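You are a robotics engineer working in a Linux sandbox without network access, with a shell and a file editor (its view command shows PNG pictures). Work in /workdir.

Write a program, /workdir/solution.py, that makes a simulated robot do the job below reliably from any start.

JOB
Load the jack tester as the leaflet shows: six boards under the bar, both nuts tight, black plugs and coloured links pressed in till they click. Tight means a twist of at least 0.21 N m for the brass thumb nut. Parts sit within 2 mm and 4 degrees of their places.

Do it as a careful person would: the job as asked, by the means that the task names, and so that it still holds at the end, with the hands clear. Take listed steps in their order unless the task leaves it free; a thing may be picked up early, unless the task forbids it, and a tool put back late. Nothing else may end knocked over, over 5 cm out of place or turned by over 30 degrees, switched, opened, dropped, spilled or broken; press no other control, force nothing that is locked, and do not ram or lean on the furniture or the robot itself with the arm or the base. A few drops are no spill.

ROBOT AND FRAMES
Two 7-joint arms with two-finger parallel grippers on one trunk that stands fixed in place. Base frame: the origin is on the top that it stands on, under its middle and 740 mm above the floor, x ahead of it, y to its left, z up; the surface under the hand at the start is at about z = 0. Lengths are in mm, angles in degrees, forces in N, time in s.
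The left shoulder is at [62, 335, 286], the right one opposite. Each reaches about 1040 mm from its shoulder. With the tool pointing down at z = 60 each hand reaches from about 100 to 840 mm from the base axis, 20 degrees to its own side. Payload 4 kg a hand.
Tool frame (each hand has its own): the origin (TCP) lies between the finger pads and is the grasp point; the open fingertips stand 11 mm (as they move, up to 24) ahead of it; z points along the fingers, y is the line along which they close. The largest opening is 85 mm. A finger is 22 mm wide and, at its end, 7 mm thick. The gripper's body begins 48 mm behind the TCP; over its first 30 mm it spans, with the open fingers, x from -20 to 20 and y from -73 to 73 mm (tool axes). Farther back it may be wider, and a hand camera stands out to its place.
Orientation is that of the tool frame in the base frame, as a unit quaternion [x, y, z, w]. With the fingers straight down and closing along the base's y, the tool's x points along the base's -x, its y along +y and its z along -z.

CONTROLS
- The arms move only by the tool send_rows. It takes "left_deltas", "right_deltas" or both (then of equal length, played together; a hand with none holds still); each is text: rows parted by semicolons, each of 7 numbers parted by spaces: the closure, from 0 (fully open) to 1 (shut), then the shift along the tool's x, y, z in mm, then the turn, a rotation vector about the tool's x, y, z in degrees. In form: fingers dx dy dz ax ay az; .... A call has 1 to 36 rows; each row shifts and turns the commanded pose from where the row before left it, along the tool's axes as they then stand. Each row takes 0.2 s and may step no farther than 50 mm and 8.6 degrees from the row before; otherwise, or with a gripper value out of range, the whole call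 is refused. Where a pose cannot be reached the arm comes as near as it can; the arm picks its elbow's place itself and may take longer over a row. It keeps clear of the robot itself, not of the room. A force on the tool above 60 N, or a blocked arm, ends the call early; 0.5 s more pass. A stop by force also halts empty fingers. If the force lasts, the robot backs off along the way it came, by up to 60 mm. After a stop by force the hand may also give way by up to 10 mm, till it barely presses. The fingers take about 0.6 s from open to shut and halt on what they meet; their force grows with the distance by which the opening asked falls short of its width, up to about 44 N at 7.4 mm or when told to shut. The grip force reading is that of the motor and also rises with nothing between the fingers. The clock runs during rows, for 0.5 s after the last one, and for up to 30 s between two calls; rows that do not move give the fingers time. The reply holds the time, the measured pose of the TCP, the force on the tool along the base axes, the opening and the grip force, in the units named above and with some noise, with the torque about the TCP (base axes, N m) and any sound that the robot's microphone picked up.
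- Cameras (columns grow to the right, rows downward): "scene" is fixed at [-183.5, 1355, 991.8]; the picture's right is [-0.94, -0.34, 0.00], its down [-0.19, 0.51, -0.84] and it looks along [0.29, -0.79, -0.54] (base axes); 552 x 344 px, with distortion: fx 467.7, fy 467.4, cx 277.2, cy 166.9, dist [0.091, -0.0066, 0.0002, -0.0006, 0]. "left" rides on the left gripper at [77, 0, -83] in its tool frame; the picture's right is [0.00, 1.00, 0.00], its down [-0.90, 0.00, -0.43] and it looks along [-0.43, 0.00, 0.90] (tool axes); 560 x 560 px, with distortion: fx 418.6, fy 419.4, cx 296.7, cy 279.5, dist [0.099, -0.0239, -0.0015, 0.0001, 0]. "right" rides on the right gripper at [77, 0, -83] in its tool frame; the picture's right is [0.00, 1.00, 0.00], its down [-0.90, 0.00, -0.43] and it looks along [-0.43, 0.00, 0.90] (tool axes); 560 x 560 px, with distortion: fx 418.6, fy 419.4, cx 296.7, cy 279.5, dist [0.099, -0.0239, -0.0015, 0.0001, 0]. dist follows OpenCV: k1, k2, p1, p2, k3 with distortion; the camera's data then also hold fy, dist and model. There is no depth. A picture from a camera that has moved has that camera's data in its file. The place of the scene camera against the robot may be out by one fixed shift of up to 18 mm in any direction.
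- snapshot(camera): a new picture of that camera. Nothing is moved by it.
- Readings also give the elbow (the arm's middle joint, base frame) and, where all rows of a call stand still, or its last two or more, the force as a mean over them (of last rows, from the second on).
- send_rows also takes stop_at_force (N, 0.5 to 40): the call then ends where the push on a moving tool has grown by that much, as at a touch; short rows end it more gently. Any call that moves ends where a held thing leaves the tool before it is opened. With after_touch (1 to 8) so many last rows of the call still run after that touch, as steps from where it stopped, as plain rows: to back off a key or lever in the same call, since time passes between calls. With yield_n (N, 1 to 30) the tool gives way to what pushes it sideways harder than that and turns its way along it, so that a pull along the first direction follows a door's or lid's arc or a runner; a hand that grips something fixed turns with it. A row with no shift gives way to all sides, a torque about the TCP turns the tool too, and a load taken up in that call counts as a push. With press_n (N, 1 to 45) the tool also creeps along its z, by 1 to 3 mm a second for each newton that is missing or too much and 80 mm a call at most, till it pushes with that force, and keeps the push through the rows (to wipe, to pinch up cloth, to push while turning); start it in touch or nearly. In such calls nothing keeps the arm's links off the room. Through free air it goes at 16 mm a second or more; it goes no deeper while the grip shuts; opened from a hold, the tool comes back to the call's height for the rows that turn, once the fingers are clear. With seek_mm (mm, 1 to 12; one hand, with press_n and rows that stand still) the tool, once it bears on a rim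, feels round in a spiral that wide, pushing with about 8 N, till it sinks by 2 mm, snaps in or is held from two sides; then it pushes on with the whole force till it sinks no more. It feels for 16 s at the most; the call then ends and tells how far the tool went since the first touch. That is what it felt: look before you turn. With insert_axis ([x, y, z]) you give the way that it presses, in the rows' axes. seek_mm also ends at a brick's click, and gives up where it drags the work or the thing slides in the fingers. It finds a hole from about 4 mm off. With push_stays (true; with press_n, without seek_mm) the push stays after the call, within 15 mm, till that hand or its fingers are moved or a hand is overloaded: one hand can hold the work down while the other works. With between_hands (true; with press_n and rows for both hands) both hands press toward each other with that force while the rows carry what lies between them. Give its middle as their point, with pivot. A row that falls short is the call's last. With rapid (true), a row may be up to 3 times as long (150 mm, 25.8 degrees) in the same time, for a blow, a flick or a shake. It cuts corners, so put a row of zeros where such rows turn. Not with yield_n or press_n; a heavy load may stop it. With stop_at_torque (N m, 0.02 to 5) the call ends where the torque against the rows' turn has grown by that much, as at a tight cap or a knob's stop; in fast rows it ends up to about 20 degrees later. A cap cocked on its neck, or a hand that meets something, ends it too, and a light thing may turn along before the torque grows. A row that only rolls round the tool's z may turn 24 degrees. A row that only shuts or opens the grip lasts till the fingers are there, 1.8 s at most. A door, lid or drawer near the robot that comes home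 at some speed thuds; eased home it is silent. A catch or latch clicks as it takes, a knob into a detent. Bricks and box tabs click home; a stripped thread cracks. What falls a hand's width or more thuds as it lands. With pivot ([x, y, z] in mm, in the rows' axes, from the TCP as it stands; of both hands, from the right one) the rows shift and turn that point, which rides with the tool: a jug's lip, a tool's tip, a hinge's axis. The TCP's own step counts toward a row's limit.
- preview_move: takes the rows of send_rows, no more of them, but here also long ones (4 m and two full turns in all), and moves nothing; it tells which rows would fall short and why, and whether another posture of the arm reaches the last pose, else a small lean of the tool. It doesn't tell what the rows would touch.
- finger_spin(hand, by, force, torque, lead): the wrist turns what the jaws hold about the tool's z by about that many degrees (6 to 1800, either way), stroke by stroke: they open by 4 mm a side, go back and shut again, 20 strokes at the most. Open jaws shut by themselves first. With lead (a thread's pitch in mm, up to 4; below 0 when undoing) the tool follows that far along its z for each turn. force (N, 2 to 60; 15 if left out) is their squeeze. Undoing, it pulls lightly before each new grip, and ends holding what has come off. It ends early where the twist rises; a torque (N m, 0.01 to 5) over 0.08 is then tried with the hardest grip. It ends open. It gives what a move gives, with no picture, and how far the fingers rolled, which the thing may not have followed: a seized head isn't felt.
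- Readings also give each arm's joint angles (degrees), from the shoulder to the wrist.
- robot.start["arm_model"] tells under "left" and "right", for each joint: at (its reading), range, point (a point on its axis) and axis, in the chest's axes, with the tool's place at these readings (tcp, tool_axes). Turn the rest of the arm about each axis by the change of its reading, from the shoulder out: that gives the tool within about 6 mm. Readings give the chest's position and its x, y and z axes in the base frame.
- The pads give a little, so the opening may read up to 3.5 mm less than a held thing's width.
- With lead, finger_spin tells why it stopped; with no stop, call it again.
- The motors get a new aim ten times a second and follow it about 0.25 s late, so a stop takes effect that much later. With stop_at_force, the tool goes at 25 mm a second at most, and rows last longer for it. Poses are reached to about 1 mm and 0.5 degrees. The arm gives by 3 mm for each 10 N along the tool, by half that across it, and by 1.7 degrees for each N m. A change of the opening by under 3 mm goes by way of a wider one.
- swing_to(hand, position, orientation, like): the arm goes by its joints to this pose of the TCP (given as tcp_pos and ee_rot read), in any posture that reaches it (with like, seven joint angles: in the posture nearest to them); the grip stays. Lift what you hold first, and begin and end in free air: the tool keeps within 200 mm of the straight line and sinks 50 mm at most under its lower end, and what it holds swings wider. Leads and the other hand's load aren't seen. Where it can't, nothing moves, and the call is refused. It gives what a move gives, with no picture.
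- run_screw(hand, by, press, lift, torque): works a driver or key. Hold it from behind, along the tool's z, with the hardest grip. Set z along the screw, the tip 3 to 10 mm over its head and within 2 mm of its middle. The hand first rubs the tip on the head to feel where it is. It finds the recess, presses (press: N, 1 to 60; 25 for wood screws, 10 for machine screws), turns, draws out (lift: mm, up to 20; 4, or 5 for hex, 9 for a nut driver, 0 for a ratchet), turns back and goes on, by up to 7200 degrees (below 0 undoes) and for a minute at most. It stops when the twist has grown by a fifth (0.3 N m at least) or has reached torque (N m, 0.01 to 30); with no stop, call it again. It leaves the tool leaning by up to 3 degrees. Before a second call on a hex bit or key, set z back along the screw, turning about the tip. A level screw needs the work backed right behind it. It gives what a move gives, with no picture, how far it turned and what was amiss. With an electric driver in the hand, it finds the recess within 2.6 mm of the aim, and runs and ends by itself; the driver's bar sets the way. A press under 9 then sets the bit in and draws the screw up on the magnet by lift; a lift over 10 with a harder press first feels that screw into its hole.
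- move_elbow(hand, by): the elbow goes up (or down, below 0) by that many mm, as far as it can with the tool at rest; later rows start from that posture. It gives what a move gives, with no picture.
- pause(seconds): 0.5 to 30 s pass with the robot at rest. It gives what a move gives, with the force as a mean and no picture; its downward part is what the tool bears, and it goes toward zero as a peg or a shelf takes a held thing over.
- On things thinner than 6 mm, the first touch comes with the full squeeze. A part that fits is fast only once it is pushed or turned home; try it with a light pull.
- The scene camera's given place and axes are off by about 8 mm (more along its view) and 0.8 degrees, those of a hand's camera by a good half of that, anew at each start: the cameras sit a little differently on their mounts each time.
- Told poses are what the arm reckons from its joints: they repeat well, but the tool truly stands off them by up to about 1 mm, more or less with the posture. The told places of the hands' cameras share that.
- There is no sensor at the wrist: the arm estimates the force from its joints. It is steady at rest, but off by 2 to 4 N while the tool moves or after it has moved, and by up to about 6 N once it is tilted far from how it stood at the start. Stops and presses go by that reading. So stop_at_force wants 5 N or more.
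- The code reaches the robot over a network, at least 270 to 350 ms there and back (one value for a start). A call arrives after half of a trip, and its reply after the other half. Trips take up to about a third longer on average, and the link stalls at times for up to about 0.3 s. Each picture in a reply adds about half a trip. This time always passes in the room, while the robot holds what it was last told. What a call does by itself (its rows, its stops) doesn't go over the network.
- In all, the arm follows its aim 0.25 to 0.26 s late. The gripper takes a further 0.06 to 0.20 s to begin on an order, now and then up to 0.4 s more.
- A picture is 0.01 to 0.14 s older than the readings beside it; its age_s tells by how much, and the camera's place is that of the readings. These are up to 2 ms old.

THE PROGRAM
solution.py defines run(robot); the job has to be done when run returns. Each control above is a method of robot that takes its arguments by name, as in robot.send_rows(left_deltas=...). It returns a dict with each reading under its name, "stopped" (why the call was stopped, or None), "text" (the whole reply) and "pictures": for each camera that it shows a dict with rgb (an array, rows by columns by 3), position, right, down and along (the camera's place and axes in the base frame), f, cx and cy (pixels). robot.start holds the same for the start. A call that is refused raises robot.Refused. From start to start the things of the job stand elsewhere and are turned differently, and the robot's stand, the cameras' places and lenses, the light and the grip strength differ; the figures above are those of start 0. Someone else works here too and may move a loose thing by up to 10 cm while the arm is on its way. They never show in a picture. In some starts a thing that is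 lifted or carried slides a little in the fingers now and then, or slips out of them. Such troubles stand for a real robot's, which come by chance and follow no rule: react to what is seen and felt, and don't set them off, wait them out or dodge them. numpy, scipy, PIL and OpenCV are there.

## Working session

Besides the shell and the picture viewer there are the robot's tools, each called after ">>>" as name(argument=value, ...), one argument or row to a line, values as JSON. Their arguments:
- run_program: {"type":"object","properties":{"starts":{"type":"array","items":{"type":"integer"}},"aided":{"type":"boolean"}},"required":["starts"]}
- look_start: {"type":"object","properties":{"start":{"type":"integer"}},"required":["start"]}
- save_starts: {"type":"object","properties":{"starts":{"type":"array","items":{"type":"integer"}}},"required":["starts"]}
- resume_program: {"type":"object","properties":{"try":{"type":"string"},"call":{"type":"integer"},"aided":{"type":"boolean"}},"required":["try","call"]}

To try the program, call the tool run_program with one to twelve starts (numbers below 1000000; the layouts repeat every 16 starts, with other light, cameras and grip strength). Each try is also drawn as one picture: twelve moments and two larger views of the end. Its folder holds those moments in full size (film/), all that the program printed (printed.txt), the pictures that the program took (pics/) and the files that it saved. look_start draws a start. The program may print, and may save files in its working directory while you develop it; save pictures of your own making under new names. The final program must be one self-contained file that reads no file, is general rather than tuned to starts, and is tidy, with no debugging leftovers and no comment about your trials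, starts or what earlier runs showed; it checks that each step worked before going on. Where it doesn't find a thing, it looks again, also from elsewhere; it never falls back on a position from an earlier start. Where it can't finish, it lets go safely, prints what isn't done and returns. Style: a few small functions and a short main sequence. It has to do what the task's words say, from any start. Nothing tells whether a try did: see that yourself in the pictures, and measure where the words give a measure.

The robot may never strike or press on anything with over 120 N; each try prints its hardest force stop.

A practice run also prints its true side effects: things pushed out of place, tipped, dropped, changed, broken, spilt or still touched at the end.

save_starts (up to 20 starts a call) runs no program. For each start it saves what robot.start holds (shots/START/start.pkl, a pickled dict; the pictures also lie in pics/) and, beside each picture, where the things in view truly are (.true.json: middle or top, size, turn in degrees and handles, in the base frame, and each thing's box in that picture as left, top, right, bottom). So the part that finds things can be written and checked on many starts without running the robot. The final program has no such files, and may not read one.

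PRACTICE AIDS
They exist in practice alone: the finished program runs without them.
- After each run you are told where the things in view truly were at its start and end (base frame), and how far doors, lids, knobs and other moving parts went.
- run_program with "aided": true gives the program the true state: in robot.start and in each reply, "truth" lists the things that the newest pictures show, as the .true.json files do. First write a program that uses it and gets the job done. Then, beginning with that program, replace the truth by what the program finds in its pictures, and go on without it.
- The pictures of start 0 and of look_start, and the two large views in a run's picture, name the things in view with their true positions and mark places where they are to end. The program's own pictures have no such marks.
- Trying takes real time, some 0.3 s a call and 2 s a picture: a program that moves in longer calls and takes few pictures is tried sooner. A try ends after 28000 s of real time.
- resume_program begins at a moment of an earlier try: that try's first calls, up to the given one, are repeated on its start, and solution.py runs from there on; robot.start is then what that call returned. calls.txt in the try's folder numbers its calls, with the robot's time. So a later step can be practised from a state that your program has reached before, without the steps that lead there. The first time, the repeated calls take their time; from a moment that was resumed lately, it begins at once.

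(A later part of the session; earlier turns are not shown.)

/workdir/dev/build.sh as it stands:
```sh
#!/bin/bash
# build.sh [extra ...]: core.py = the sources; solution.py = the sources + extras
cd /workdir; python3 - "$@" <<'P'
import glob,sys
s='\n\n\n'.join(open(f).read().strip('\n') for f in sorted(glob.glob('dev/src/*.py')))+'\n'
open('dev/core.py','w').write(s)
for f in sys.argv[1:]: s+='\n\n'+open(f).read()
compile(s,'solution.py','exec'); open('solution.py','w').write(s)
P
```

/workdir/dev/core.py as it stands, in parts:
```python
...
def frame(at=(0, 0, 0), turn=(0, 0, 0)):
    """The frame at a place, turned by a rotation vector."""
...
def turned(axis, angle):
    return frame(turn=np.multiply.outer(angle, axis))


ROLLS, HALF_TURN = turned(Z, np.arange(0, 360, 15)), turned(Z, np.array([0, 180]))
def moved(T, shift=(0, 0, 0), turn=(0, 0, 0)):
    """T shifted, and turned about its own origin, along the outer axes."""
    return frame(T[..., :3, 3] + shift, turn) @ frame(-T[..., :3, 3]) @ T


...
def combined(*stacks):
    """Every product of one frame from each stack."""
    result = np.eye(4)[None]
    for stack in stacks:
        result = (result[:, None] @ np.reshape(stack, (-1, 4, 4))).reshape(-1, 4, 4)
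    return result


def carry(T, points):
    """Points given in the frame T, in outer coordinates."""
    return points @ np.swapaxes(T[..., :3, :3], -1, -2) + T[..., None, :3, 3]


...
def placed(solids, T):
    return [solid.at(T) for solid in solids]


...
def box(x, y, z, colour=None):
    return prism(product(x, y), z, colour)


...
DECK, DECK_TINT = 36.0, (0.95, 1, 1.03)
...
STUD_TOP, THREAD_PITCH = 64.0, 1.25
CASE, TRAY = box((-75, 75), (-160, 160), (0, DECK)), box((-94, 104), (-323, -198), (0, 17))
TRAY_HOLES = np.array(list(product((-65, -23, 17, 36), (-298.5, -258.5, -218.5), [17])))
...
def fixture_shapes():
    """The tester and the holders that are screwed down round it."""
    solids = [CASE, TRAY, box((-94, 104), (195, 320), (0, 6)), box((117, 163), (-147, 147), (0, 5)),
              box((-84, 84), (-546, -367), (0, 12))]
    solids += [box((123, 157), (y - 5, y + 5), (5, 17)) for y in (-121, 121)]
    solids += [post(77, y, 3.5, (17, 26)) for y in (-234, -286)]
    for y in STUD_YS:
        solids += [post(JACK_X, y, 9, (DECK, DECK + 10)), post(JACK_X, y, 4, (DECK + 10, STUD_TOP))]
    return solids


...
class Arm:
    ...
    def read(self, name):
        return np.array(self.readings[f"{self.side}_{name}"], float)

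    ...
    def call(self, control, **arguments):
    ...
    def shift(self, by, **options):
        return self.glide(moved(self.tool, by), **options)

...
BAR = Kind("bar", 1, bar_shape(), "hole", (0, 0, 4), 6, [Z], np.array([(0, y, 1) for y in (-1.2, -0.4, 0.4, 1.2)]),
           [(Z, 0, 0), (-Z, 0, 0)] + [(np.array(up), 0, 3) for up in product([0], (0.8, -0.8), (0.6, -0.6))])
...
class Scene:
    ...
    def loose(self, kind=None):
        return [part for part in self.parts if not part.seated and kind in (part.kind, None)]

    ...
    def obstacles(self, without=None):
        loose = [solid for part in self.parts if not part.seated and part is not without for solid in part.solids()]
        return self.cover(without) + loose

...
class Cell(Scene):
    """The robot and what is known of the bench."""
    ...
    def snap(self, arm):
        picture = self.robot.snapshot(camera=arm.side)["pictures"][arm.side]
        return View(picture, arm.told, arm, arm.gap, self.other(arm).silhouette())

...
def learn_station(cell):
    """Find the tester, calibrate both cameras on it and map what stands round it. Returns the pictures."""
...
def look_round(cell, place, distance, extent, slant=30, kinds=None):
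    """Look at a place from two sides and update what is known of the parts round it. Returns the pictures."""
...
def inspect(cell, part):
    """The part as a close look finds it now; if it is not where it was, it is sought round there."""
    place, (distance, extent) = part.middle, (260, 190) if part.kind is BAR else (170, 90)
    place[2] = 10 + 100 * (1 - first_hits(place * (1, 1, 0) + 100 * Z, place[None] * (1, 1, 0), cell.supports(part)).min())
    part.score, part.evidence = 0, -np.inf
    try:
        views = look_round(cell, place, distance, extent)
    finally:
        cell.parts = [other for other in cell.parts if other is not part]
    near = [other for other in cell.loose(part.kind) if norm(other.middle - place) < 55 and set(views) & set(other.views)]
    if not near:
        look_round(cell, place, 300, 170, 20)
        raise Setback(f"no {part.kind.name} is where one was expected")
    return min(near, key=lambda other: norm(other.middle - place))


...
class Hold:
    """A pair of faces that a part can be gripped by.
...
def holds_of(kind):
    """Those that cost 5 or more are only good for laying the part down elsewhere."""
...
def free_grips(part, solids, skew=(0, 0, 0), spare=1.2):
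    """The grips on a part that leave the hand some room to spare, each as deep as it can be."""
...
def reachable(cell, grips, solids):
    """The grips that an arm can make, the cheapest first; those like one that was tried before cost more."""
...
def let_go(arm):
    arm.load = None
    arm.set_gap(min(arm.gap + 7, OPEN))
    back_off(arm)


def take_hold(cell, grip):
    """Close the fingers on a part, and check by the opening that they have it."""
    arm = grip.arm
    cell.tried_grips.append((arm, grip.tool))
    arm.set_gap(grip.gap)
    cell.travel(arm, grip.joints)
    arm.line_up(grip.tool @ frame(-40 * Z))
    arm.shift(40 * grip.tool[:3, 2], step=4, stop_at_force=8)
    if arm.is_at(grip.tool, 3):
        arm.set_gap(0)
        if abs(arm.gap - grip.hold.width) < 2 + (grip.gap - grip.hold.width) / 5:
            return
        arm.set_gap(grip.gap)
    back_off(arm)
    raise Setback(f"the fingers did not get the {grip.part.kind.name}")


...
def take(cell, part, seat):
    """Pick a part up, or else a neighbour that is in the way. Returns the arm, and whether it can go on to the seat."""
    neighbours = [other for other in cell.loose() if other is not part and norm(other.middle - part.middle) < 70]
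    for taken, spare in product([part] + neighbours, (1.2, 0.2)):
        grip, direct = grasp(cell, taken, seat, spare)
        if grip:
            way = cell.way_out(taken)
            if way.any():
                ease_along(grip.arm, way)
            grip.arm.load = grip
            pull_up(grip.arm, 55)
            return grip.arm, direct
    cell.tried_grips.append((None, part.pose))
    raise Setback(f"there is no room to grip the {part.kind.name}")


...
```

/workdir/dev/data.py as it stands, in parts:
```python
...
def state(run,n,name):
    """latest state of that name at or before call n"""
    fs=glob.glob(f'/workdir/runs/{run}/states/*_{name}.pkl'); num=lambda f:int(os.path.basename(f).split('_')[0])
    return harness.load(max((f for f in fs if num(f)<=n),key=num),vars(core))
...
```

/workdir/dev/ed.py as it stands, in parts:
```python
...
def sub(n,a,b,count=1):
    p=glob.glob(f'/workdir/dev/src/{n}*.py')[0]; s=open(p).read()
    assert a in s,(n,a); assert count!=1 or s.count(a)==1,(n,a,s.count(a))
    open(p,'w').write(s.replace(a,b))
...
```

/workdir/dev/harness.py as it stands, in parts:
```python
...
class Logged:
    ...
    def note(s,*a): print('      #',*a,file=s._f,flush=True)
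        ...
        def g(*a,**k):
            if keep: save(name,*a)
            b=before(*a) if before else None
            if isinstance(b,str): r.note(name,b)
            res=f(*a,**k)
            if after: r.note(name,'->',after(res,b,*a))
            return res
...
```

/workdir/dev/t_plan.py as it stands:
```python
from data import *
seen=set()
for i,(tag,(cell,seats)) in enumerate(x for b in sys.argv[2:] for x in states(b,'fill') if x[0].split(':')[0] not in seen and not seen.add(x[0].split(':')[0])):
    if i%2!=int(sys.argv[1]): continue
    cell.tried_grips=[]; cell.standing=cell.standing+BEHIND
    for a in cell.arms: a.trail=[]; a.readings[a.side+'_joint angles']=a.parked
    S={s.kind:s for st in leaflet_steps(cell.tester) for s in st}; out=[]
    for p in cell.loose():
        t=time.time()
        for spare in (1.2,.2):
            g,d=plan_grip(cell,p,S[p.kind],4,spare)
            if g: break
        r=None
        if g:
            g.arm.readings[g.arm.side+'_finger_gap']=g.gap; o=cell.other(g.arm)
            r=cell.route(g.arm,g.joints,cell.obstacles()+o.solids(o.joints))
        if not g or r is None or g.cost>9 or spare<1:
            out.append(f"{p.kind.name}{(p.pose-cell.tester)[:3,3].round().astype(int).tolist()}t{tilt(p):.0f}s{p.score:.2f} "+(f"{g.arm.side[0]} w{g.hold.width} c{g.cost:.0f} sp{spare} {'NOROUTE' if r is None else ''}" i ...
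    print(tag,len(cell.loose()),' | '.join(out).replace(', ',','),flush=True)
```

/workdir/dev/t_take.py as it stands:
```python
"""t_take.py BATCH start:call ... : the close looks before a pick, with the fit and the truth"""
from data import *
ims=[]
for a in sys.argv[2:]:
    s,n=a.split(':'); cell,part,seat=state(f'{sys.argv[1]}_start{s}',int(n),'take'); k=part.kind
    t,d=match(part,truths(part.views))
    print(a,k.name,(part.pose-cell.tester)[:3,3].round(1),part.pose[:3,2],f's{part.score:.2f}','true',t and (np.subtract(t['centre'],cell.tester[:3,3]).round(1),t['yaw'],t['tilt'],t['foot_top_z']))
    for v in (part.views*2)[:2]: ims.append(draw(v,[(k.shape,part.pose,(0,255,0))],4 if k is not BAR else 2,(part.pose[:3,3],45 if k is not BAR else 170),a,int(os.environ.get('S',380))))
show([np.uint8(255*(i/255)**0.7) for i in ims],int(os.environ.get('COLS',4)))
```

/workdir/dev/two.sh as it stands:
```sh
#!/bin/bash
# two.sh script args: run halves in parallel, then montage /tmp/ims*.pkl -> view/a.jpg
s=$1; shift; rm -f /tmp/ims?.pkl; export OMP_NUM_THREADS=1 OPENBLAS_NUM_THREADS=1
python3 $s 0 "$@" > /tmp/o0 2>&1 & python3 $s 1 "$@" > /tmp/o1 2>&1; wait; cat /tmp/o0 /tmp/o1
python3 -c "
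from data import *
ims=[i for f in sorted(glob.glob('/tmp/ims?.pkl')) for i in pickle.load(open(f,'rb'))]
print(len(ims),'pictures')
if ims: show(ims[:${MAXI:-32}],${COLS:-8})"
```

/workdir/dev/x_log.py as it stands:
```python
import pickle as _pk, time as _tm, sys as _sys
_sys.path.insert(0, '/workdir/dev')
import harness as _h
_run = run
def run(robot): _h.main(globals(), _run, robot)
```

```bash
cd /workdir/dev; cat ed.py; python3 - <<'E'
from ed import *
sub(20,"box((-75, 75), (-160, 160), (0, DECK)), box((-94, 104), (-323, -198), (0, 17))","box((-75, 75), (-165, 165), (0, DECK)), box((-95, 105), (-321, -195), (0, 17))")
sub(20,"box((-94, 104), (195, 320), (0, 6)), box((117, 163), (-147, 147), (0, 5)),","box((-95, 105), (195, 321), (0, 6)), box((118, 162), (-145, 145), (0, 5)),")
sub(20,"box((-84, 84), (-546, -367), (0, 12))","box((-85, 85), (-545, -365), (0, 12))")
E
./build.sh dev/x_log.py; ls ../runs | sed 's/_start/ /' | awk '{a[$1]=a[$1]" "$2} END{for(k in a) print k,a[k]}' | sort; time ./two.sh t_plan.py 015 014 010
```

```text
import glob
def sub(n,a,b,count=1):
    p=glob.glob(f'/workdir/dev/src/{n}*.py')[0]; s=open(p).read()
    assert a in s,(n,a); assert count!=1 or s.count(a)==1,(n,a,s.count(a))
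    open(p,'w').write(s.replace(a,b))
def cut(n,a,b,new):
    """replace from a up to (not including) b; b=None: to the end"""
    p=glob.glob(f'/workdir/dev/src/{n}*.py')[0]; s=open(p).read()
    i=s.index(a); j=len(s) if b is None else s.index(b,i+1)
    open(p,'w').write(s[:i]+new+s[j:])
002  0
003  1
004  1
005  12 14
006  14
007  0 10 11 12 13 14 15 2 3 4 7 9
008  1
009  1
010  0 10 11 12 13 14 2 4 5 6 7 8
011  11 14 3 30 4 46 78 94
012  14 30 46 78
013  11 78
014  12 4
015  16 17 18 19 21 22 25 26 27 28 29 31
16:32 18 
18:35 18 
21:34 18 plug[15,-331,8]t86s0.78 r w43 c12 sp0.2  4s
25:35 18 
27:40 18 plug[125,-168,3]t92s0.76 l w13 c5 sp0.2  3s | plug[-90,-106,6]t90s0.86 r w43 c10 sp1.2  1s | plug[-35,-180,9]t88s0.72 r w43 c9 sp1.2  0s
29:36 18 
4:36 17 
0:33 17 
5:32 19 plug[14,-331,6]t90s0.84 r w43 c11 sp0.2  3s
7:35 17 blue link[89,-336,15]t107s0.94 r w39 c9 sp1.2  0s | plug[68,-180,7]t90s0.79 r w43 c10 sp1.2  1s
10:35 18 plug[40,-358,6]t90s0.61 r w43 c9 sp0.2  3s
14:40 18 
17:32 17 plug[-105,-187,1]t96s0.67 NOGRIP 4s
19:35 18 
22:34 18 board[-228,210,1]t1s0.87 r w11 c2 sp1.2 NOROUTE 0s | red link[125,-241,6]t90s0.87 r w39 c10 sp1.2  0s | plug[47,-331,7]t92s0.88 NOGRIP 4s | plug[84,-129,6]t90s0.73 r w43 c10 sp1.2  1s
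26:35 18 plug[132,-108,11]t91s0.57 NOGRIP 6s
28:39 17 plug[178,0,6]t90s0.67 r w13 c5 sp0.2  2s
31:36 18 plug[-193,-348,5]t93s0.78 l w13 c9 sp1.2  2s
12:36 17 plug[176,1,7]t92s0.71 r w13 c5 sp0.2  2s
2:33 18 
6:32 15 board[-228,212,0]t0s0.62 r w11 c2 sp1.2 NOROUTE 0s | red link[124,-242,7]t90s0.90 r w39 c9 sp1.2  0s | plug[-133,-394,5]t98s0.80 r w43 c10 sp1.2  1s | plug[84,-130,7]t90s0.73 r w43 c10 sp1.2  1s
8:34 18 plug[-36,-352,6]t90s0.87 r w43 c11 sp1.2  1s | plug[34,-335,6]t90s0.93 r w43 c10 sp1.2  1s | plug[-36,-185,6]t90s0.81 l w43 c9 sp1.2  0s
11:34 18 plug[-90,-106,7]t90s0.72 r w43 c10 sp1.2  1s | plug[-37,-180,7]t90s0.77 r w43 c10 sp1.2  1s
0 pictures
real	0m49.652s
user	1m28.589s
sys	0m2.008s
```

```bash
cd /workdir/dev; cat >> data.py <<'E'
_hl=harness.load
def _load(f,G,robot=None):
    o=_hl(f,G,robot); c=o[0]
    if isinstance(c,Cell) and c.tester is not None:
        c.fixtures=placed(fixture_shapes(),c.tester)
        for a in c.arms: a.__dict__.setdefault('trail',[])
    return o
harness.load=_load
E
time ./two.sh t_plan.py 015 014 010; python3 picks.py 015 all | grep -E "w43|w39|w15|w30|w8 "; python3 picks.py 014 all | grep -E "w43|w39|w15|w30|w8 "
```

```text
16:32 18 
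18:35 18 red link[93,-169,7]t90s0.87 l w33 c8 sp0.2  2s
21:34 18 plug[15,-331,8]t86s0.78 r w43 c11 sp1.2  1s
25:35 18 
27:40 18 plug[125,-168,3]t92s0.76 l w13 c4 sp0.2  2s | plug[-90,-106,6]t90s0.86 r w43 c10 sp1.2  1s | plug[-35,-180,9]t88s0.72 r w43 c11 sp1.2  1s
29:36 18 
4:36 17 
0:33 17 
5:32 19 plug[14,-331,6]t90s0.84 r w43 c10 sp1.2  1s
7:35 17 blue link[89,-336,15]t107s0.94 r w39 c9 sp1.2  0s | plug[68,-180,7]t90s0.79 r w43 c10 sp1.2  1s
10:35 18 plug[40,-358,6]t90s0.61 NOGRIP 4s
14:40 18 
17:32 17 plug[-105,-187,1]t96s0.67 NOGRIP 4s
19:35 18 
22:34 18 board[-228,210,1]t1s0.87 r w11 c2 sp1.2 NOROUTE 0s | red link[125,-241,6]t90s0.87 r w39 c9 sp1.2  0s | plug[47,-331,7]t92s0.88 r w43 c9 sp1.2  0s | plug[84,-129,6]t90s0.73 r w43 c10 sp1.2  1s | plug[-77,-185,7]t92s0.72 l w43 c9 sp1.2  0s
26:35 18 plug[132,-108,11]t91s0.57 NOGRIP 5s
28:39 17 plug[178,0,6]t90s0.67 r w13 c5 sp0.2  2s
31:36 18 plug[-193,-348,5]t93s0.78 l w13 c9 sp1.2  2s
12:36 17 plug[176,1,7]t92s0.71 r w13 c5 sp0.2  2s
2:33 18 red link[93,-168,8]t88s0.89 l w33 c8 sp0.2  1s
6:32 15 board[-228,212,0]t0s0.62 r w11 c2 sp1.2 NOROUTE 0s | red link[124,-242,7]t90s0.90 r w39 c9 sp1.2  0s | plug[-78,-185,7]t90s0.81 l w43 c9 sp1.2  0s | plug[-133,-394,5]t98s0.80 r w43 c10 sp1.2  1s | plug[84,-130,7]t90s0.73 r w43 c10 sp1.2  1s
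8:34 18 plug[-36,-352,6]t90s0.87 r w43 c11 sp1.2  1s | plug[34,-335,6]t90s0.93 r w43 c10 sp1.2  1s | plug[-36,-185,6]t90s0.81 l w43 c10 sp1.2  1s
11:34 18 plug[-90,-106,7]t90s0.72 r w43 c10 sp1.2  1s | plug[-37,-180,7]t90s0.77 r w43 c10 sp1.2  1s
0 pictures
17:648 plug[123,-187,5]t91s0.77 w43 gap53 tilt1 short-0.6 gap43.3 dz0.3 ok
18:615 plug[-37,-344,7]t90s0.77 w43 gap53 tilt0 short0.7 gap42.9 dz0.5 ok
21:551 plug[-90,-150,6]t92s0.83 w43 gap53 tilt2 short0.5 gap43.2 dz0.3 ok
21:614 plug[15,-332,7]t91s0.67 w43 gap52 tilt1 skew[ 0 12 ] short0.8 gap42.8 dz0.1 ok
22:562 plug[-77,-185,7]t91s0.55 w43 gap53 tilt1 short6.9 STOP 
22:584 plug[-76,-185,6]t90s0.75 w43 gap53 tilt0 short0.4 gap42.8 dz0.1 ok
22:654 plug[84,-129,7]t90s0.76 w43 gap58 tilt0 skew[ 0 -12 ] short0.9 gap42.8 dz-0.7 ok
26:644 plug[-6,-177,6]t90s0.59 w43 gap52 tilt0 skew[ 0 12 ] short30.7 STOP 
26:656 plug[40,-358,7]t90s0.77 w43 gap53 tilt0 short0.9 gap43.2 dz0.1 ok
26:823 plug[-6,-176,7]t90s0.61 w43 gap58 tilt0 skew[ 0 12 ] short30.5 STOP 
26:873 plug[-6,-177,7]t90s0.56 w43 gap58 tilt0 skew[ 0 12 ] short28.5 STOP 
26:910 plug[-6,-177,7]t90s0.57 w43 gap58 tilt0 skew[ 0 12 ] short28.2 STOP 
26:940 plug[-6,-177,6]t90s0.60 w43 gap52 tilt0 skew[ 0 12 ] short28.5 STOP 
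26:1002 plug[-6,-177,6]t90s0.59 w43 gap58 tilt0 skew[ 0 12 ] short26.9 STOP 
26:1037 plug[-6,-177,7]t90s0.58 w43 gap52 tilt0 skew[ 0 12 ] short30.8 STOP 
28:651 plug[178,0,6]t90s0.89 w43 gap58 tilt0 skew[ 0 12 ] short0.9 gap43.2 dz0.1 plug slipped out of th
4:243 bar[168,-55,12]t47s0.77 w8 gap22 tilt19 skew[-24 0 ] short0.3 gap8.2 dz1.4       # PRINT Trying a
4:266 bar[161,-58,10]t44s0.68 w8 gap22 tilt22 skew[-24 0 ] short0.9 gap8.2 dz2.1       # PRINT Trying a
4:283 bar[158,-53,14]t46s0.66 w8 gap22 tilt20 skew[-24 0 ] short1.0 gap8.2 dz1.2       # PRINT Trying a
real	0m47.456s
user	1m23.069s
sys	0m1.698s
```

```bash
cd /workdir/dev; cat nt.sh tr.sh; python3 picks.py 015 all | grep -E " bar"; python3 picks.py 014 all | grep -E " bar";  S=480 COLS=4 python3 t_take.py 015 27:361 27:330 16:330 22:330
```

```text
#!/bin/bash
# nt.sh run from to [pattern]: notes only
awk -v a=$2 -v b=$3 '$1 ~ /^[0-9]+$/ {n=$1; next} n>=a && n<=b && !/review -> *$/ && !/fill ===/ && !/is_seated -> True/ && !/audit/ {$1=""; print n $0}' /workdir/runs/$1/trace.txt | grep -E "${4:-.}" | tr -s ' ' | cut -c1-${5:-150}
#!/bin/bash
# tr.sh run from to : compact trace between call numbers
awk -v a=$2 -v b=$3 '$1 ~ /^[0-9]+$/ {n=$1} n>=a && n<=b' /workdir/runs/$1/trace.txt | sed -E 's/ \[[0-9]+\+[0-9.]+\]//; s/ q=\[[^]]*\]//; s/send_ //; s/ t=[0-9.]+//; s/\{.stop_at_force.: ([0-9.]+)\}/SF\1/; s/stopped in row ([0-9]+) \([a-z]+ hand\)/STOP\1/; s/; the commanded pose is now the measured one//' | sed -E "s/: the force on the tool changed by as much as was asked; the commanded pose now lies on the row.s line,as far along as the tool got//" | cut -c1-${4:-260}
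16:260 bar[171,-54,8]t11s0.99 w26 gap38 tilt1 skew[-12 0 ] short-0.5 gap26.2 dz0.3 ok
17:259 bar[140,0,22]t1s0.99 w26 gap36 tilt15 short-0.6 gap26.0 dz0.2 ok
18:264 bar[140,0,21]t0s1.00 w26 gap36 tilt0 short-0.3 gap25.9 dz0.3 ok
19:229 bar[140,-1,21]t0s1.00 w26 gap36 tilt15 short-0.2 gap26.0 dz0.2 ok
21:244 bar[140,0,21]t0s0.99 w26 gap36 tilt0 short-0.1 gap26.0 dz0.3 ok
22:244 bar[140,0,21]t0s0.97 w26 gap36 tilt0 short-0.1 gap26.0 dz0.1 ok
25:261 bar[148,215,14]t4s0.99 w26 gap36 tilt4 short0.0 gap26.0 dz0.4 ok
26:306 bar[140,0,21]t0s0.97 w26 gap36 tilt0 short-0.8 gap26.0 dz0.2 ok
27:321 bar[170,-162,8]t15s0.90 w26 gap34 tilt9 skew[-24 0 ] short0.6 gap9.9 dz10.7 
27:341 bar[175,-161,3]t0s1.00 w13 gap17 tilt15 short0.1 gap11.9 dz0.3 plug slipped out of th
28:255 bar[140,0,21]t0s0.97 w26 gap36 tilt0 short-0.1 gap25.9 dz0.2 ok
29:254 bar[140,-1,21]t0s0.99 w26 gap36 tilt15 short-0.1 gap25.9 dz0.2 ok
31:254 bar[140,0,21]t0s0.99 w26 gap36 tilt0 short-0.4 gap26.0 dz0.2 ok
4:243 bar[168,-55,12]t47s0.77 w8 gap22 tilt19 skew[-24 0 ] short0.3 gap8.2 dz1.4       # PRINT Trying a
4:266 bar[161,-58,10]t44s0.68 w8 gap22 tilt22 skew[-24 0 ] short0.9 gap8.2 dz2.1       # PRINT Trying a
4:283 bar[158,-53,14]t46s0.66 w8 gap22 tilt20 skew[-24 0 ] short1.0 gap8.2 dz1.2       # PRINT Trying a
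4:298 bar[154,-59,16]t32s0.95 w26 gap32 tilt24 skew[12 0 ] short1.2 gap27.2 dz0.3 ok
12:273 bar[140,0,21]t0s0.97 w26 gap36 tilt0 short0.3 gap26.0 dz0.3 ok
27:361 bar [ 175.1 -160.9    3.3] [0. 0. 1.] s1.00 true (array([ 176.1, -159.7,    4. ]), -91.0, 0, [0.0, 8.0])
27:330 bar [ 170.1 -162.1    7.7] [ 0.25 -0.    0.97] s0.90 true (array([ 170.1, -161.7,    7. ]), -89.0, 13, [0.0, 14.0])
16:330 bar [170.7 -54.5   8.2] [0.19 0.   0.98] s0.99 true (array([171. , -54.7,   8. ]), -87.0, 10, [0.0, 15.0])
22:330 nut [-173.4 -182.8    7.5] [0. 0. 1.] s0.83 true (array([-172.5, -182.2,    8. ]), -42.0, 0, [0.0, 15.0])
```

View /workdir/view/a.jpg

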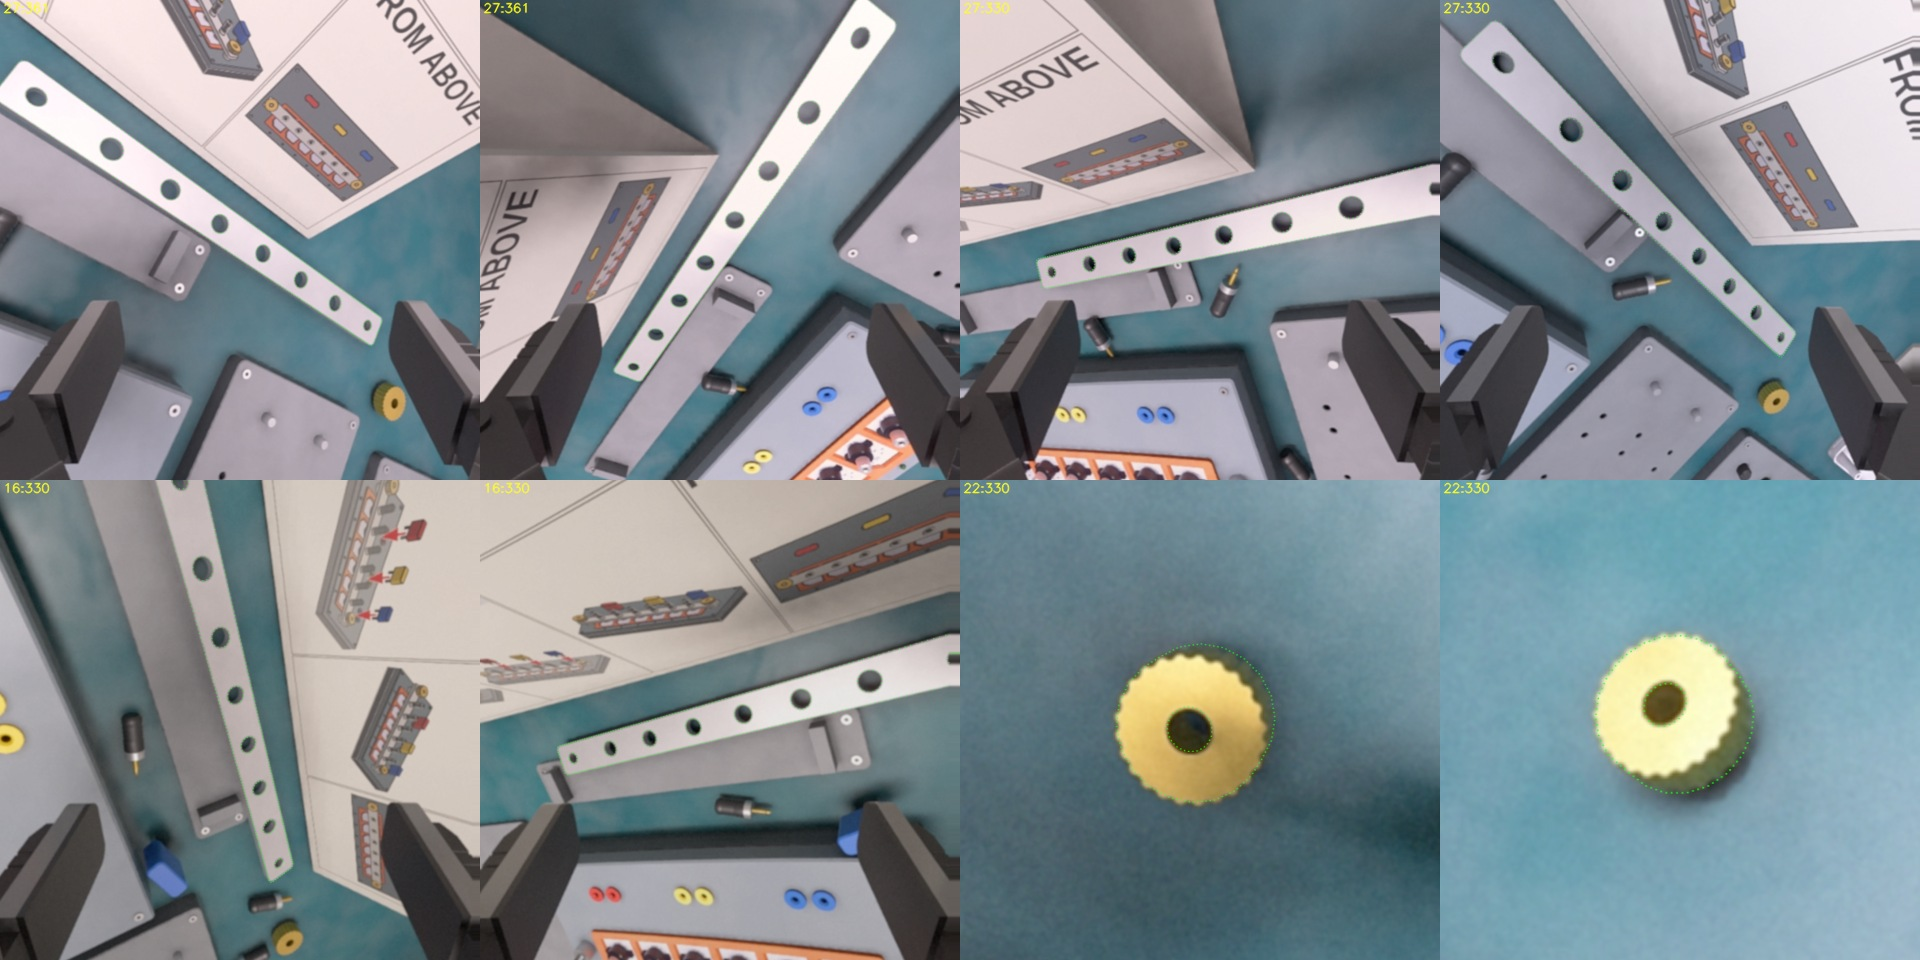

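```bash
cd /workdir/dev; for s in 16 17 18 19 21 22 25 26 27 28 29 31; do echo -n "$s: "; grep -o "gap=2[56]\.[0-9]/[0-9.]*" ../runs/015_start$s/trace.txt | head -3 | tr '\n' ' '; echo; done; python3 - <<'E'
from data import *
for r in ('015_start16','015_start27','014_start4','015_start25','015_start17','015_start28','015_start29'):
    cell=state(r,300,'take')[0]; print(r,[(l.low-cell.tester[:3,3]).round().tolist()[:2]+[(l.high-cell.tester[:3,3]).round()[1]] for l in cell.leaflets],cell.tester[:3,3])
E
ls x_*; cat x_exp*.py 2>/dev/null | head -60
```

```text
16: gap=26.2/22.8 gap=26.2/23.1 gap=26.2/23.2 
17: gap=26.0/30.1 gap=26.0/29.8 gap=26.0/29.8 
18: gap=25.9/31.3 gap=25.9/31.5 gap=25.9/31.8 
19: gap=26.0/32.8 gap=26.0/32.7 gap=26.0/32.7 
21: gap=26.0/30.9 gap=26.0/30.6 gap=26.0/30.5 
22: gap=26.0/35.8 gap=26.0/36.0 gap=26.0/35.7 
25: gap=26.0/36.2 gap=26.0/37.3 gap=26.0/36.9 
26: gap=26.0/35.8 gap=26.0/35.5 gap=26.0/35.6 
27: 
28: gap=25.9/36.5 gap=25.9/37.2 gap=25.9/36.9 
29: gap=25.9/39.5 gap=25.9/39.7 gap=25.9/39.9 
31: gap=26.0/27.7 gap=26.0/28.1 gap=26.0/28.2 
015_start16 [[210.0, -231.0, np.float64(193.0)], [216.0, -723.0, np.float64(-298.0)]] [315.02  -4.32  -0.  ]
015_start27 [[202.0, -220.0, np.float64(208.0)], [251.0, -865.0, np.float64(-440.0)]] [314.91 294.73   0.  ]
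014_start4 [[215.0, -214.0, np.float64(211.0)], [213.0, -816.0, np.float64(-392.0)]] [ 315.22 -105.1     0.  ]
015_start25 [[188.0, -203.0, np.float64(227.0)], [214.0, -812.0, np.float64(-388.0)]] [ 315.05 -104.7     0.  ]
015_start17 [[214.0, -216.0, np.float64(209.0)], [215.0, -817.0, np.float64(-393.0)]] [314.72  -4.85  -0.  ]
015_start28 [[214.0, -213.0, np.float64(214.0)], [215.0, -815.0, np.float64(-391.0)]] [ 264.88 -155.06   -0.  ]
015_start29 [[177.0, -134.0, np.float64(297.0)], [212.0, -864.0, np.float64(-439.0)]] [315.88 395.03  -0.  ]
x_e.py
x_exp.py
x_log.py
x_phys.py
x_survey.py
import os
def stuck(cell, rel, way, force):
    P = carry(cell.tester, np.array([rel], float))[0]
    look_round(cell, P + 15 * Z, 170, 60)
    part = min(cell.loose(PLUG), key=lambda p: norm(p.pose[:3, 3] - P)); solids = cell.obstacles(part)
    grips = reachable(cell, free_grips(part, solids), solids)
    grip = min(grips, key=lambda g: g.cost + angle_between(g.tool[:3, 2], -part.pose[:3, 2]) / 3 - 50 * abs(g.tool[:3, 1] @ X))
    take_hold(cell, grip); arm = grip.arm; T0 = arm.tool
    def log(tag):
        v = cell.snap(arm); t = min((t for t in v.truth if t['name'] == 'black test plug'), key=lambda t: norm(t['centre'] - P))
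        note('LOG', tag, np.concatenate(offset(T0, arm.tool)), 'F', arm.read('force'), 'gap', arm.gap, 'plug', np.subtract(t['centre'], part.pose[:3, 3]).round())
    for k in range(8):
        r = arm.play(arm.still(25), press_n=force, insert_axis=(way @ arm.tool[:3, :3]).tolist())
        log(r['stopped'])
    arm.shift(30 * Z, step=2, stop_at_force=25); log('lift')
    let_go(arm)

def run(robot):
    s = int(os.getcwd().split('start')[-1]); cell = Cell(robot); learn_station(cell); seats = seats_on(cell.tester)
    if s % 16 == 14: stuck(cell, (5, -298, 25), X, 22)
    elif s % 16 == 11: stuck(cell, (-55, -298, 25), -X, 22)
```

```bash
cd /workdir/dev; cat > x_exp.py <<'E'
import os
def run(robot):
    s = int(os.getcwd().split('start')[-1]); cell = Cell(robot); learn_station(cell)
    P = carry(cell.tester, np.array([(140, 0, 21)], float))[0]
    for x in {31: (45, 70, 100), 17: (60, 140)}[s]:
        look_round(cell, P, 260, 190, kinds=[BAR])
        part = cell.loose(BAR)[0]; solids = cell.obstacles(part)
        holds_of(BAR)[0] = Hold(combined(turned(X, np.array([0, 180])), frame([(x, 0, -6), (-x, 0, -6)]), HALF_TURN), 26, ((-20, 20), (2, 10)), 0.3, [0])
        grip = reachable(cell, [g for g in free_grips(part, solids) if g.hold.width == 26], solids)[0]
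        grip.tool = moved(grip.tool, 3.2 * Z)
        take_hold(cell, grip); arm = grip.arm; T0 = arm.tool
        def log(tag):
            r = arm.call('pause', seconds=2)
            v = cell.snap(arm); t = [t for t in v.truth if t['name'] == 'clamp bar'][0]
            note('LOG', x, tag, 'F', arm.read('force'), 'T', arm.read('torque').tolist(), 'gap', arm.gap, arm.read('grasp_force'), t['centre'], t['tilt'], t['foot_top_z'])
        log('held')
        arm.shift(50 * Z, step=4); log('lift')
        arm.shift(-60 * X, step=20); arm.shift(60 * X, step=20); log('shaken')
        arm.shift(-50 * Z, step=3, stop_at_force=10)
        let_go(arm)
E
./build.sh dev/x_exp.py dev/x_log.py
```

```text
(no output)
```

>>> run_program(
  starts=[31,17],
  aided=true,
)

```text
start 31: the program ran to its end; ended at 190 s after 97 calls; force stops 0; side effects: none; picture: runs/016_start31/film.png
truly, at the start (base frame, mm): jack board middle [164.0, 431.0, 9.0], turned -41.0 degrees; jack board middle [286.0, 291.0, 15.0], turned 17.0 degrees; jack board middle [86.0, 242.0, 9.0], turned -113.0 degrees; jack board middle [377.0, 296.0, 15.0], turned 15.0 degrees; jack board middle [284.0, 358.0, 15.0], turned 26.0 degrees; jack board middle [456.0, 319.0, 9.0], turned 30.0 degrees; clamp bar middle [455.0, 95.0, 21.0], turned -90.0 degrees; brass thumb nut middle [432.0, -198.0, 11.0], turned -82.0 degrees; brass thumb nut middle [241.0, -250.0, 8.0], turned -117.0 degrees; black test plug middle [443.0, -100.0, 7.0], turned -109.0 degrees; black test plug middle [124.0, 13.0, 7.0], turned -77.0 degrees; black test plug middle [190.0, 140.0, 7.0], turned -23.0 degrees; black test plug middle [199.0, -171.0, 7.0], turned -16.0 degrees; black test plug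 middle [190.0, 20.0, 7.0], turned -5.0 degrees; red link plug middle [126.0, -172.0, 20.0], turned 150.0 degrees; blue link plug middle [147.0, 75.0, 20.0], turned 67.0 degrees
truly, at the end (base frame, mm): jack board middle [164.0, 431.0, 9.0], turned -41.0 degrees; jack board middle [286.0, 291.0, 15.0], turned 17.0 degrees; jack board middle [86.0, 242.0, 9.0], turned -113.0 degrees; jack board middle [377.0, 296.0, 15.0], turned 15.0 degrees; jack board middle [284.0, 358.0, 15.0], turned 26.0 degrees; jack board middle [456.0, 319.0, 9.0], turned 30.0 degrees; clamp bar middle [455.0, 96.0, 21.0], turned -90.0 degrees; brass thumb nut middle [432.0, -198.0, 11.0], turned -82.0 degrees; black test plug middle [443.0, -100.0, 7.0], turned -109.0 degrees; black test plug middle [122.0, -253.0, 7.0], turned 97.0 degrees; black test plug middle [124.0, 13.0, 7.0], turned -77.0 degrees; black test plug middle [190.0, 140.0, 7.0], turned -23.0 degrees; black test plug middle [199.0, -171.0, 7.0], turned -16.0 degrees; black test plug middle [190.0, 20.0, 7.0], turned -5.0 degrees; red link plug middle [126.0, -172.0, 20.0], turned 150.0 degrees; yellow link plug middle [384.0, -255.0, 20.0], turned -81.0 degrees
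real 155 s, cpu 4 s

start 17: the program ran to its end; ended at 138 s after 68 calls; force stops 0; side effects: none; picture: runs/016_start17/film.png
truly, at the start (base frame, mm): jack board middle [473.0, 268.0, 9.0], turned -154.0 degrees; jack board middle [258.0, 270.0, 15.0], turned 169.0 degrees; jack board middle [431.0, 386.0, 9.0], turned 109.0 degrees; jack board middle [172.0, 105.0, 9.0], turned 166.0 degrees; jack board middle [71.0, 153.0, 9.0], turned -20.0 degrees; jack board middle [479.0, 200.0, 9.0], turned 3.0 degrees; clamp bar middle [455.0, -5.0, 21.0], turned -90.0 degrees; brass thumb nut middle [168.0, -131.0, 8.0], turned 55.0 degrees; brass thumb nut middle [183.0, -330.0, 8.0], turned 147.0 degrees; black test plug middle [494.0, -79.0, 8.0], turned -93.0 degrees; black test plug middle [152.0, -6.0, 7.0], turned -111.0 degrees; black test plug middle [210.0, -192.0, 7.0], turned -105.0 degrees; black test plug middle [449.0, -277.0, 6.0], turned 1.0 degrees; black test plug middle [480.0, -239.0, 7.0], turned -73.0 degrees; black test plug middle [439.0, -192.0, 7.0], turned -122.0 degrees; red link plug middle [100.0, -253.0, 20.0], turned -134.0 degrees
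truly, at the end (base frame, mm): jack board middle [473.0, 268.0, 9.0], turned -154.0 degrees; jack board middle [258.0, 270.0, 15.0], turned 169.0 degrees; jack board middle [431.0, 386.0, 9.0], turned 109.0 degrees; jack board middle [172.0, 105.0, 9.0], turned 166.0 degrees; jack board middle [71.0, 153.0, 9.0], turned -20.0 degrees; jack board middle [479.0, 200.0, 9.0], turned 3.0 degrees; clamp bar middle [454.0, -5.0, 21.0], turned -90.0 degrees; brass thumb nut middle [168.0, -131.0, 8.0], turned 55.0 degrees; brass thumb nut middle [183.0, -330.0, 8.0], turned 147.0 degrees; black test plug middle [494.0, -79.0, 8.0], turned -93.0 degrees; black test plug middle [152.0, -6.0, 7.0], turned -111.0 degrees; black test plug middle [210.0, -192.0, 7.0], turned -105.0 degrees; black test plug middle [449.0, -277.0, 6.0], turned 1.0 degrees; black test plug middle [480.0, -239.0, 7.0], turned -73.0 degrees; black test plug middle [439.0, -192.0, 7.0], turned -122.0 degrees; red link plug middle [100.0, -253.0, 20.0], turned -134.0 degrees
real 113 s, cpu 3 s
```

```bash
cd /workdir; grep -h LOG runs/016*/trace.txt
```

```text
      # LOG 60 held F [0.9 0.3 0. ] T [-0.04, 0.25, 0.31] gap 26.0 29.6 [455.0, -5.0, 21.0] 0 [17.0, 25.0]
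      # LOG 60 lift F [ 1.   0.5 -0.8] T [-0.08, 0.28, 0.09] gap 26.0 30.0 [455.0, -4.0, 70.0] 0 [65.0, 74.0]
      # LOG 60 shaken F [-0.9  0.5 -1.1] T [-0.24, -0.15, 0.22] gap 26.0 29.7 [456.0, -4.0, 70.0] 0 [65.0, 74.0]
      # LOG 140 held F [-0.2 -0.8 -0.6] T [0.2, 0.25, 0.1] gap 26.0 30.0 [455.0, -5.0, 21.0] 0 [17.0, 25.0]
      # LOG 140 lift F [ 0.7 -0.3 -0.5] T [0.31, 0.27, 0.11] gap 26.0 29.5 [455.0, -5.0, 68.0] 1 [62.0, 75.0]
      # LOG 140 shaken F [ 0.7  1.2 -1.5] T [0.22, 0.31, 0.24] gap 26.0 29.8 [455.0, -5.0, 66.0] 2 [58.0, 75.0]
      # LOG 45 held F [-1.1 -0.6  0.8] T [0.14, -0.13, 0.08] gap 26.0 27.7 [455.0, 95.0, 21.0] 0 [17.0, 25.0]
      # LOG 45 lift F [-0.3 -0.9 -3.6] T [-0.01, -0.07, -0.04] gap 26.0 28.1 [455.0, 95.0, 70.0] 0 [66.0, 75.0]
      # LOG 45 shaken F [-1.2  0.2 -3.1] T [-0.06, -0.25, 0.1] gap 26.0 27.8 [454.0, 95.0, 71.0] 0 [66.0, 75.0]
      # LOG 70 held F [-0.1 -0.9 -0.3] T [-0.14, -0.14, 0.16] gap 26.0 27.7 [454.0, 96.0, 21.0] 0 [17.0, 25.0]
      # LOG 70 lift F [-1.7  0.2 -3.3] T [-0.25, -0.39, 0.02] gap 26.0 28.0 [454.0, 96.0, 69.0] 0 [64.0, 75.0]
      # LOG 70 shaken F [-1.6 -1.3 -2.4] T [-0.03, -0.38, 0.04] gap 26.0 28.1 [454.0, 96.0, 70.0] 0 [64.0, 75.0]
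      # LOG 100 held F [-1.4  0.6 -0.2] T [-0.13, -0.33, 0.01] gap 26.0 27.7 [455.0, 95.0, 21.0] 0 [17.0, 25.0]
      # LOG 100 lift F [-1.6  1.  -3.2] T [-0.09, -0.21, 0.17] gap 26.0 28.2 [455.0, 96.0, 69.0] 1 [63.0, 75.0]
      # LOG 100 shaken F [-1.1 -0.7 -2.7] T [0.16, -0.25, 0.13] gap 26.0 27.7 [454.0, 96.0, 69.0] 1 [63.0, 75.0]
```

```bash
cd /workdir/dev; for s in 16 17 18 19 21 22 25 26 27 28 29 31; do echo "$s: $(./nt.sh 015_start$s 0 9999 'PRINT' | sed 's/PRINT Trying again: //; s/the //g; s/fingers did not get/miss/; s/there is no room to grip/noroom/; s/slipped out of fingers/SLIP/; s/is where one was expected/gone/' | awk '{k=$2" "$3" "$4; if(k!=p) printf "%s | ",$0; p=k}' | cut -c1-420)"; done
```

```text
16: 76 miss board. | 222 no board gone. | 290 bar SLIP. | 305 no bar gone. | 333 noroom bar. | 341 no bar gone. | 443 noroom bar. | 493 PRINT Not done, because there were too many setbacks: bar, nut, nut, plug, plug, plug, plug, plug, plug, blue link, yellow link, red link | 
17: 354 nut SLIP. | 823 PRINT The tester is loaded. | 
18: 145 miss board. | 223 no board gone. | 744 yellow link SLIP. | 760 no yellow link gone. | 802 miss red link. | 819 red link SLIP. | 837 miss red link. | 1105 PRINT Not done, because there were too many setbacks: red link | 
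19: 379 miss plug. | 822 PRINT The tester is loaded. | 
21: 711 miss yellow link. | 778 PRINT The tester is loaded. | 
22: 284 no nut gone. | 573 miss plug. | 645 noroom plug. | 838 PRINT Not done, because there were too many setbacks: plug, blue link, yellow link, red link | 
25: 442 miss plug. | 624 no place to look from. | 645 miss plug. | 1016 PRINT The tester is loaded. | 
26: 146 board did not go in. | 501 no plug gone. | 513 miss plug. | 606 plug SLIP. | 622 no plug gone. | 637 miss plug. | 743 plug does not come free. | 759 miss plug. | 1120 plug is not seen in its place. | 1120 PRINT Not done, because there were too many setbacks: plug, plug, blue link, yellow link, red link | 
27: 114 board SLIP. | 164 miss board. | 279 no board gone. | 337 miss bar. | 354 plug SLIP. | 361 noroom bar. | 413 PRINT Not done, because there were too many setbacks: bar, nut, nut, plug, plug, plug, plug, plug, plug, blue link, yellow link, red link | 
28: 453 plug SLIP. | 944 PRINT The tester is loaded. | 
29: 143 miss board. | 212 no board gone. | 297 no nut gone. | 309 miss nut. | 875 PRINT The tester is loaded. | 
31: 831 PRINT The tester is loaded. | 
```

```bash
cd /workdir/dev; python3 picks.py 015 | cut -c1-130; ./nt.sh 015_start26 1080 1120 | tail -12; ./nt.sh 015_start16 205 224; ./nt.sh 015_start29 195 214
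```

```text
16:66 board[-145,-51,1]t0s0.86 w11 gap21 tilt0 short-0.2 gap0.0 dz0.2 
17:338 nut[-132,-325,8]t0s0.92 w28 gap38 tilt15 short0.3 gap27.5 dz-0.9 nut slipped out of the
18:134 board[-14,212,7]t0s0.86 w11 gap21 tilt0 short0.9 gap0.0 dz0.2 
18:732 yellowlink[145,-391,19]t1s0.90 w13 gap23 tilt1 short-0.1 gap13.1 dz0.2 yellow link slipped ou
18:796 redlink[93,-169,6]t90s0.87 w33 gap48 tilt0 skew[ 0 -12 ] short32.7 STOP 
18:806 redlink[92,-169,7]t90s0.88 w33 gap53 tilt0 skew[ 0 -24 ] short0.5 gap38.7 dz2.0 red link slipped out o
18:829 redlink[93,-172,7]t90s0.87 w33 gap43 tilt0 short33.3 STOP 
18:841 redlink[93,-172,6]t90s0.95 w33 gap42 tilt0 skew[ 0 -12 ] short33.7 STOP 
18:859 redlink[93,-172,6]t90s0.90 w33 gap53 tilt0 skew[ 0 -24 ] short26.9 STOP 
18:870 redlink[93,-172,6]t90s0.94 w33 gap48 tilt15 skew[ 0 -12 ] short0.4 gap0.0 dz7.8 
18:892 redlink[101,-167,7]t90s0.94 w33 gap53 tilt0 skew[ 0 -24 ] short32.9 STOP 
19:368 plug[-52,-182,18]t36s0.60 w13 gap17 tilt6 short17.4 STOP 
19:555 plug[-52,-182,17]t37s0.71 w13 gap23 tilt8 short19.3 STOP 
19:634 plug[-52,-182,17]t37s0.75 w13 gap17 tilt11 short13.7 STOP 
19:654 plug[-52,-181,18]t35s0.67 w13 gap17 tilt5 short17.7 STOP 
21:704 yellowlink[10,-183,19]t0s0.83 w33 gap43 tilt0 short15.0 STOP 
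22:562 plug[-77,-185,7]t91s0.55 w43 gap53 tilt1 short6.9 STOP 
25:432 plug[61,-182,18]t36s0.79 w13 gap23 tilt21 short20.5 STOP 
25:448 plug[60,-181,18]t36s0.79 w13 gap23 tilt9 short5.7 STOP 
25:612 plug[60,-181,18]t36s0.78 w13 gap23 tilt21 short11.8 STOP 
25:629 plug[60,-182,18]t36s0.78 w13 gap17 tilt22 short15.6 STOP 
25:654 plug[60,-182,19]t36s0.78 w13 gap23 tilt21 short20.4 STOP 
25:666 plug[61,-181,19]t36s0.77 w13 gap23 tilt9 short11.9 STOP 
25:687 plug[60,-182,19]t36s0.79 w13 gap23 tilt10 short12.7 STOP 
25:713 plug[61,-182,19]t36s0.87 w13 gap17 tilt22 short15.6 STOP 
25:725 plug[60,-182,19]t36s0.79 w13 gap23 tilt36 short17.1 STOP 
26:505 plug[33,-181,18]t36s0.63 w13 gap23 tilt6 short22.0 STOP 
26:594 plug[-160,-199,6]t90s0.82 w13 gap23 tilt30 short-0.8 gap12.4 dz0.1 plug slipped out of th
26:626 plug[33,-181,18]t35s0.52 w13 gap23 tilt5 short21.4 STOP 
26:644 plug[-6,-177,6]t90s0.59 w43 gap52 tilt0 skew[ 0 12 ] short30.7 STOP 
26:703 plug[-6,-177,6]t90s0.72 w13 gap17 tilt21 short12.2 STOP 
26:719 plug[33,-182,18]t34s0.55 w13 gap17 tilt19 short14.8 STOP 
26:731 plug[34,-183,22]t41s0.52 w13 gap23 tilt11 short0.5 gap12.8 dz-0.9 plug does not come fre
26:747 plug[37,-184,22]t40s0.54 w13 gap23 tilt5 short16.3 STOP 
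26:763 plug[35,-182,17]t37s0.69 w13 gap23 tilt7 short15.4 STOP 
27:106 board[14,194,5]t20s0.75 w11 gap21 tilt7 short0.5 gap10.9 dz0.2 board slipped out of t
27:155 board[-204,193,-1]t1s0.79 w11 gap21 tilt30 short0.2 gap0.0 dz0.1 
27:321 bar[170,-162,8]t15s0.90 w26 gap34 tilt9 skew[-24 0 ] short0.6 gap9.9 dz10.7 
27:341 bar[175,-161,3]t0s1.00 w13 gap17 tilt15 short0.1 gap11.9 dz0.3 plug slipped out of th
28:438 plug[172,-320,6]t90s0.78 w13 gap23 tilt30 short0.4 gap13.0 dz0.1 plug slipped out of th
28:651 plug[178,0,6]t90s0.89 w43 gap58 tilt0 skew[ 0 12 ] short0.9 gap43.2 dz0.1 plug slipped out of th
29:135 board[-230,273,0]t0s0.88 w11 gap21 tilt0 short0.4 gap0.0 dz0.4 
29:302 nut[-36,-180,15]t91s0.77 w28 gap38 tilt14 short1.5 
1095 measure_load -> plug lean30 nv2 s0.82 [ 0.4 -0. -0.1 0. 1.1 0. ]
1099 lower -> [-0. -0.2 5.1 0.1 -0.3 -0.2]
1100 click_in -> True [ 0.3 -0.5 -0.5 0.3 -0.9 0.1]
1105 is_seated -> False
1115 is_seated -> False
1120 is_seated -> False
1120 PRINT Trying again: the plug is not seen in its place.
1120 PRINT Not done, because there were too many setbacks: plug, plug, blue link, yellow link, red link
218 review -> -board[-145,-51,1]t0s0.00 +board[-155,44,1]t1s0.85
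222 PRINT Trying again: no board is where one was expected.
199 lower -> [ 0.1 0.2 0.3 0.1 0.1 -0.2]
199 set_in -> True [ 0.1 0.2 0.3 0.1 0.1 -0.2]
208 review -> -board[-230,273,0]t0s0.00 +board[-168,305,0]t0s0.77
212 PRINT Trying again: no board is where one was expected.
```

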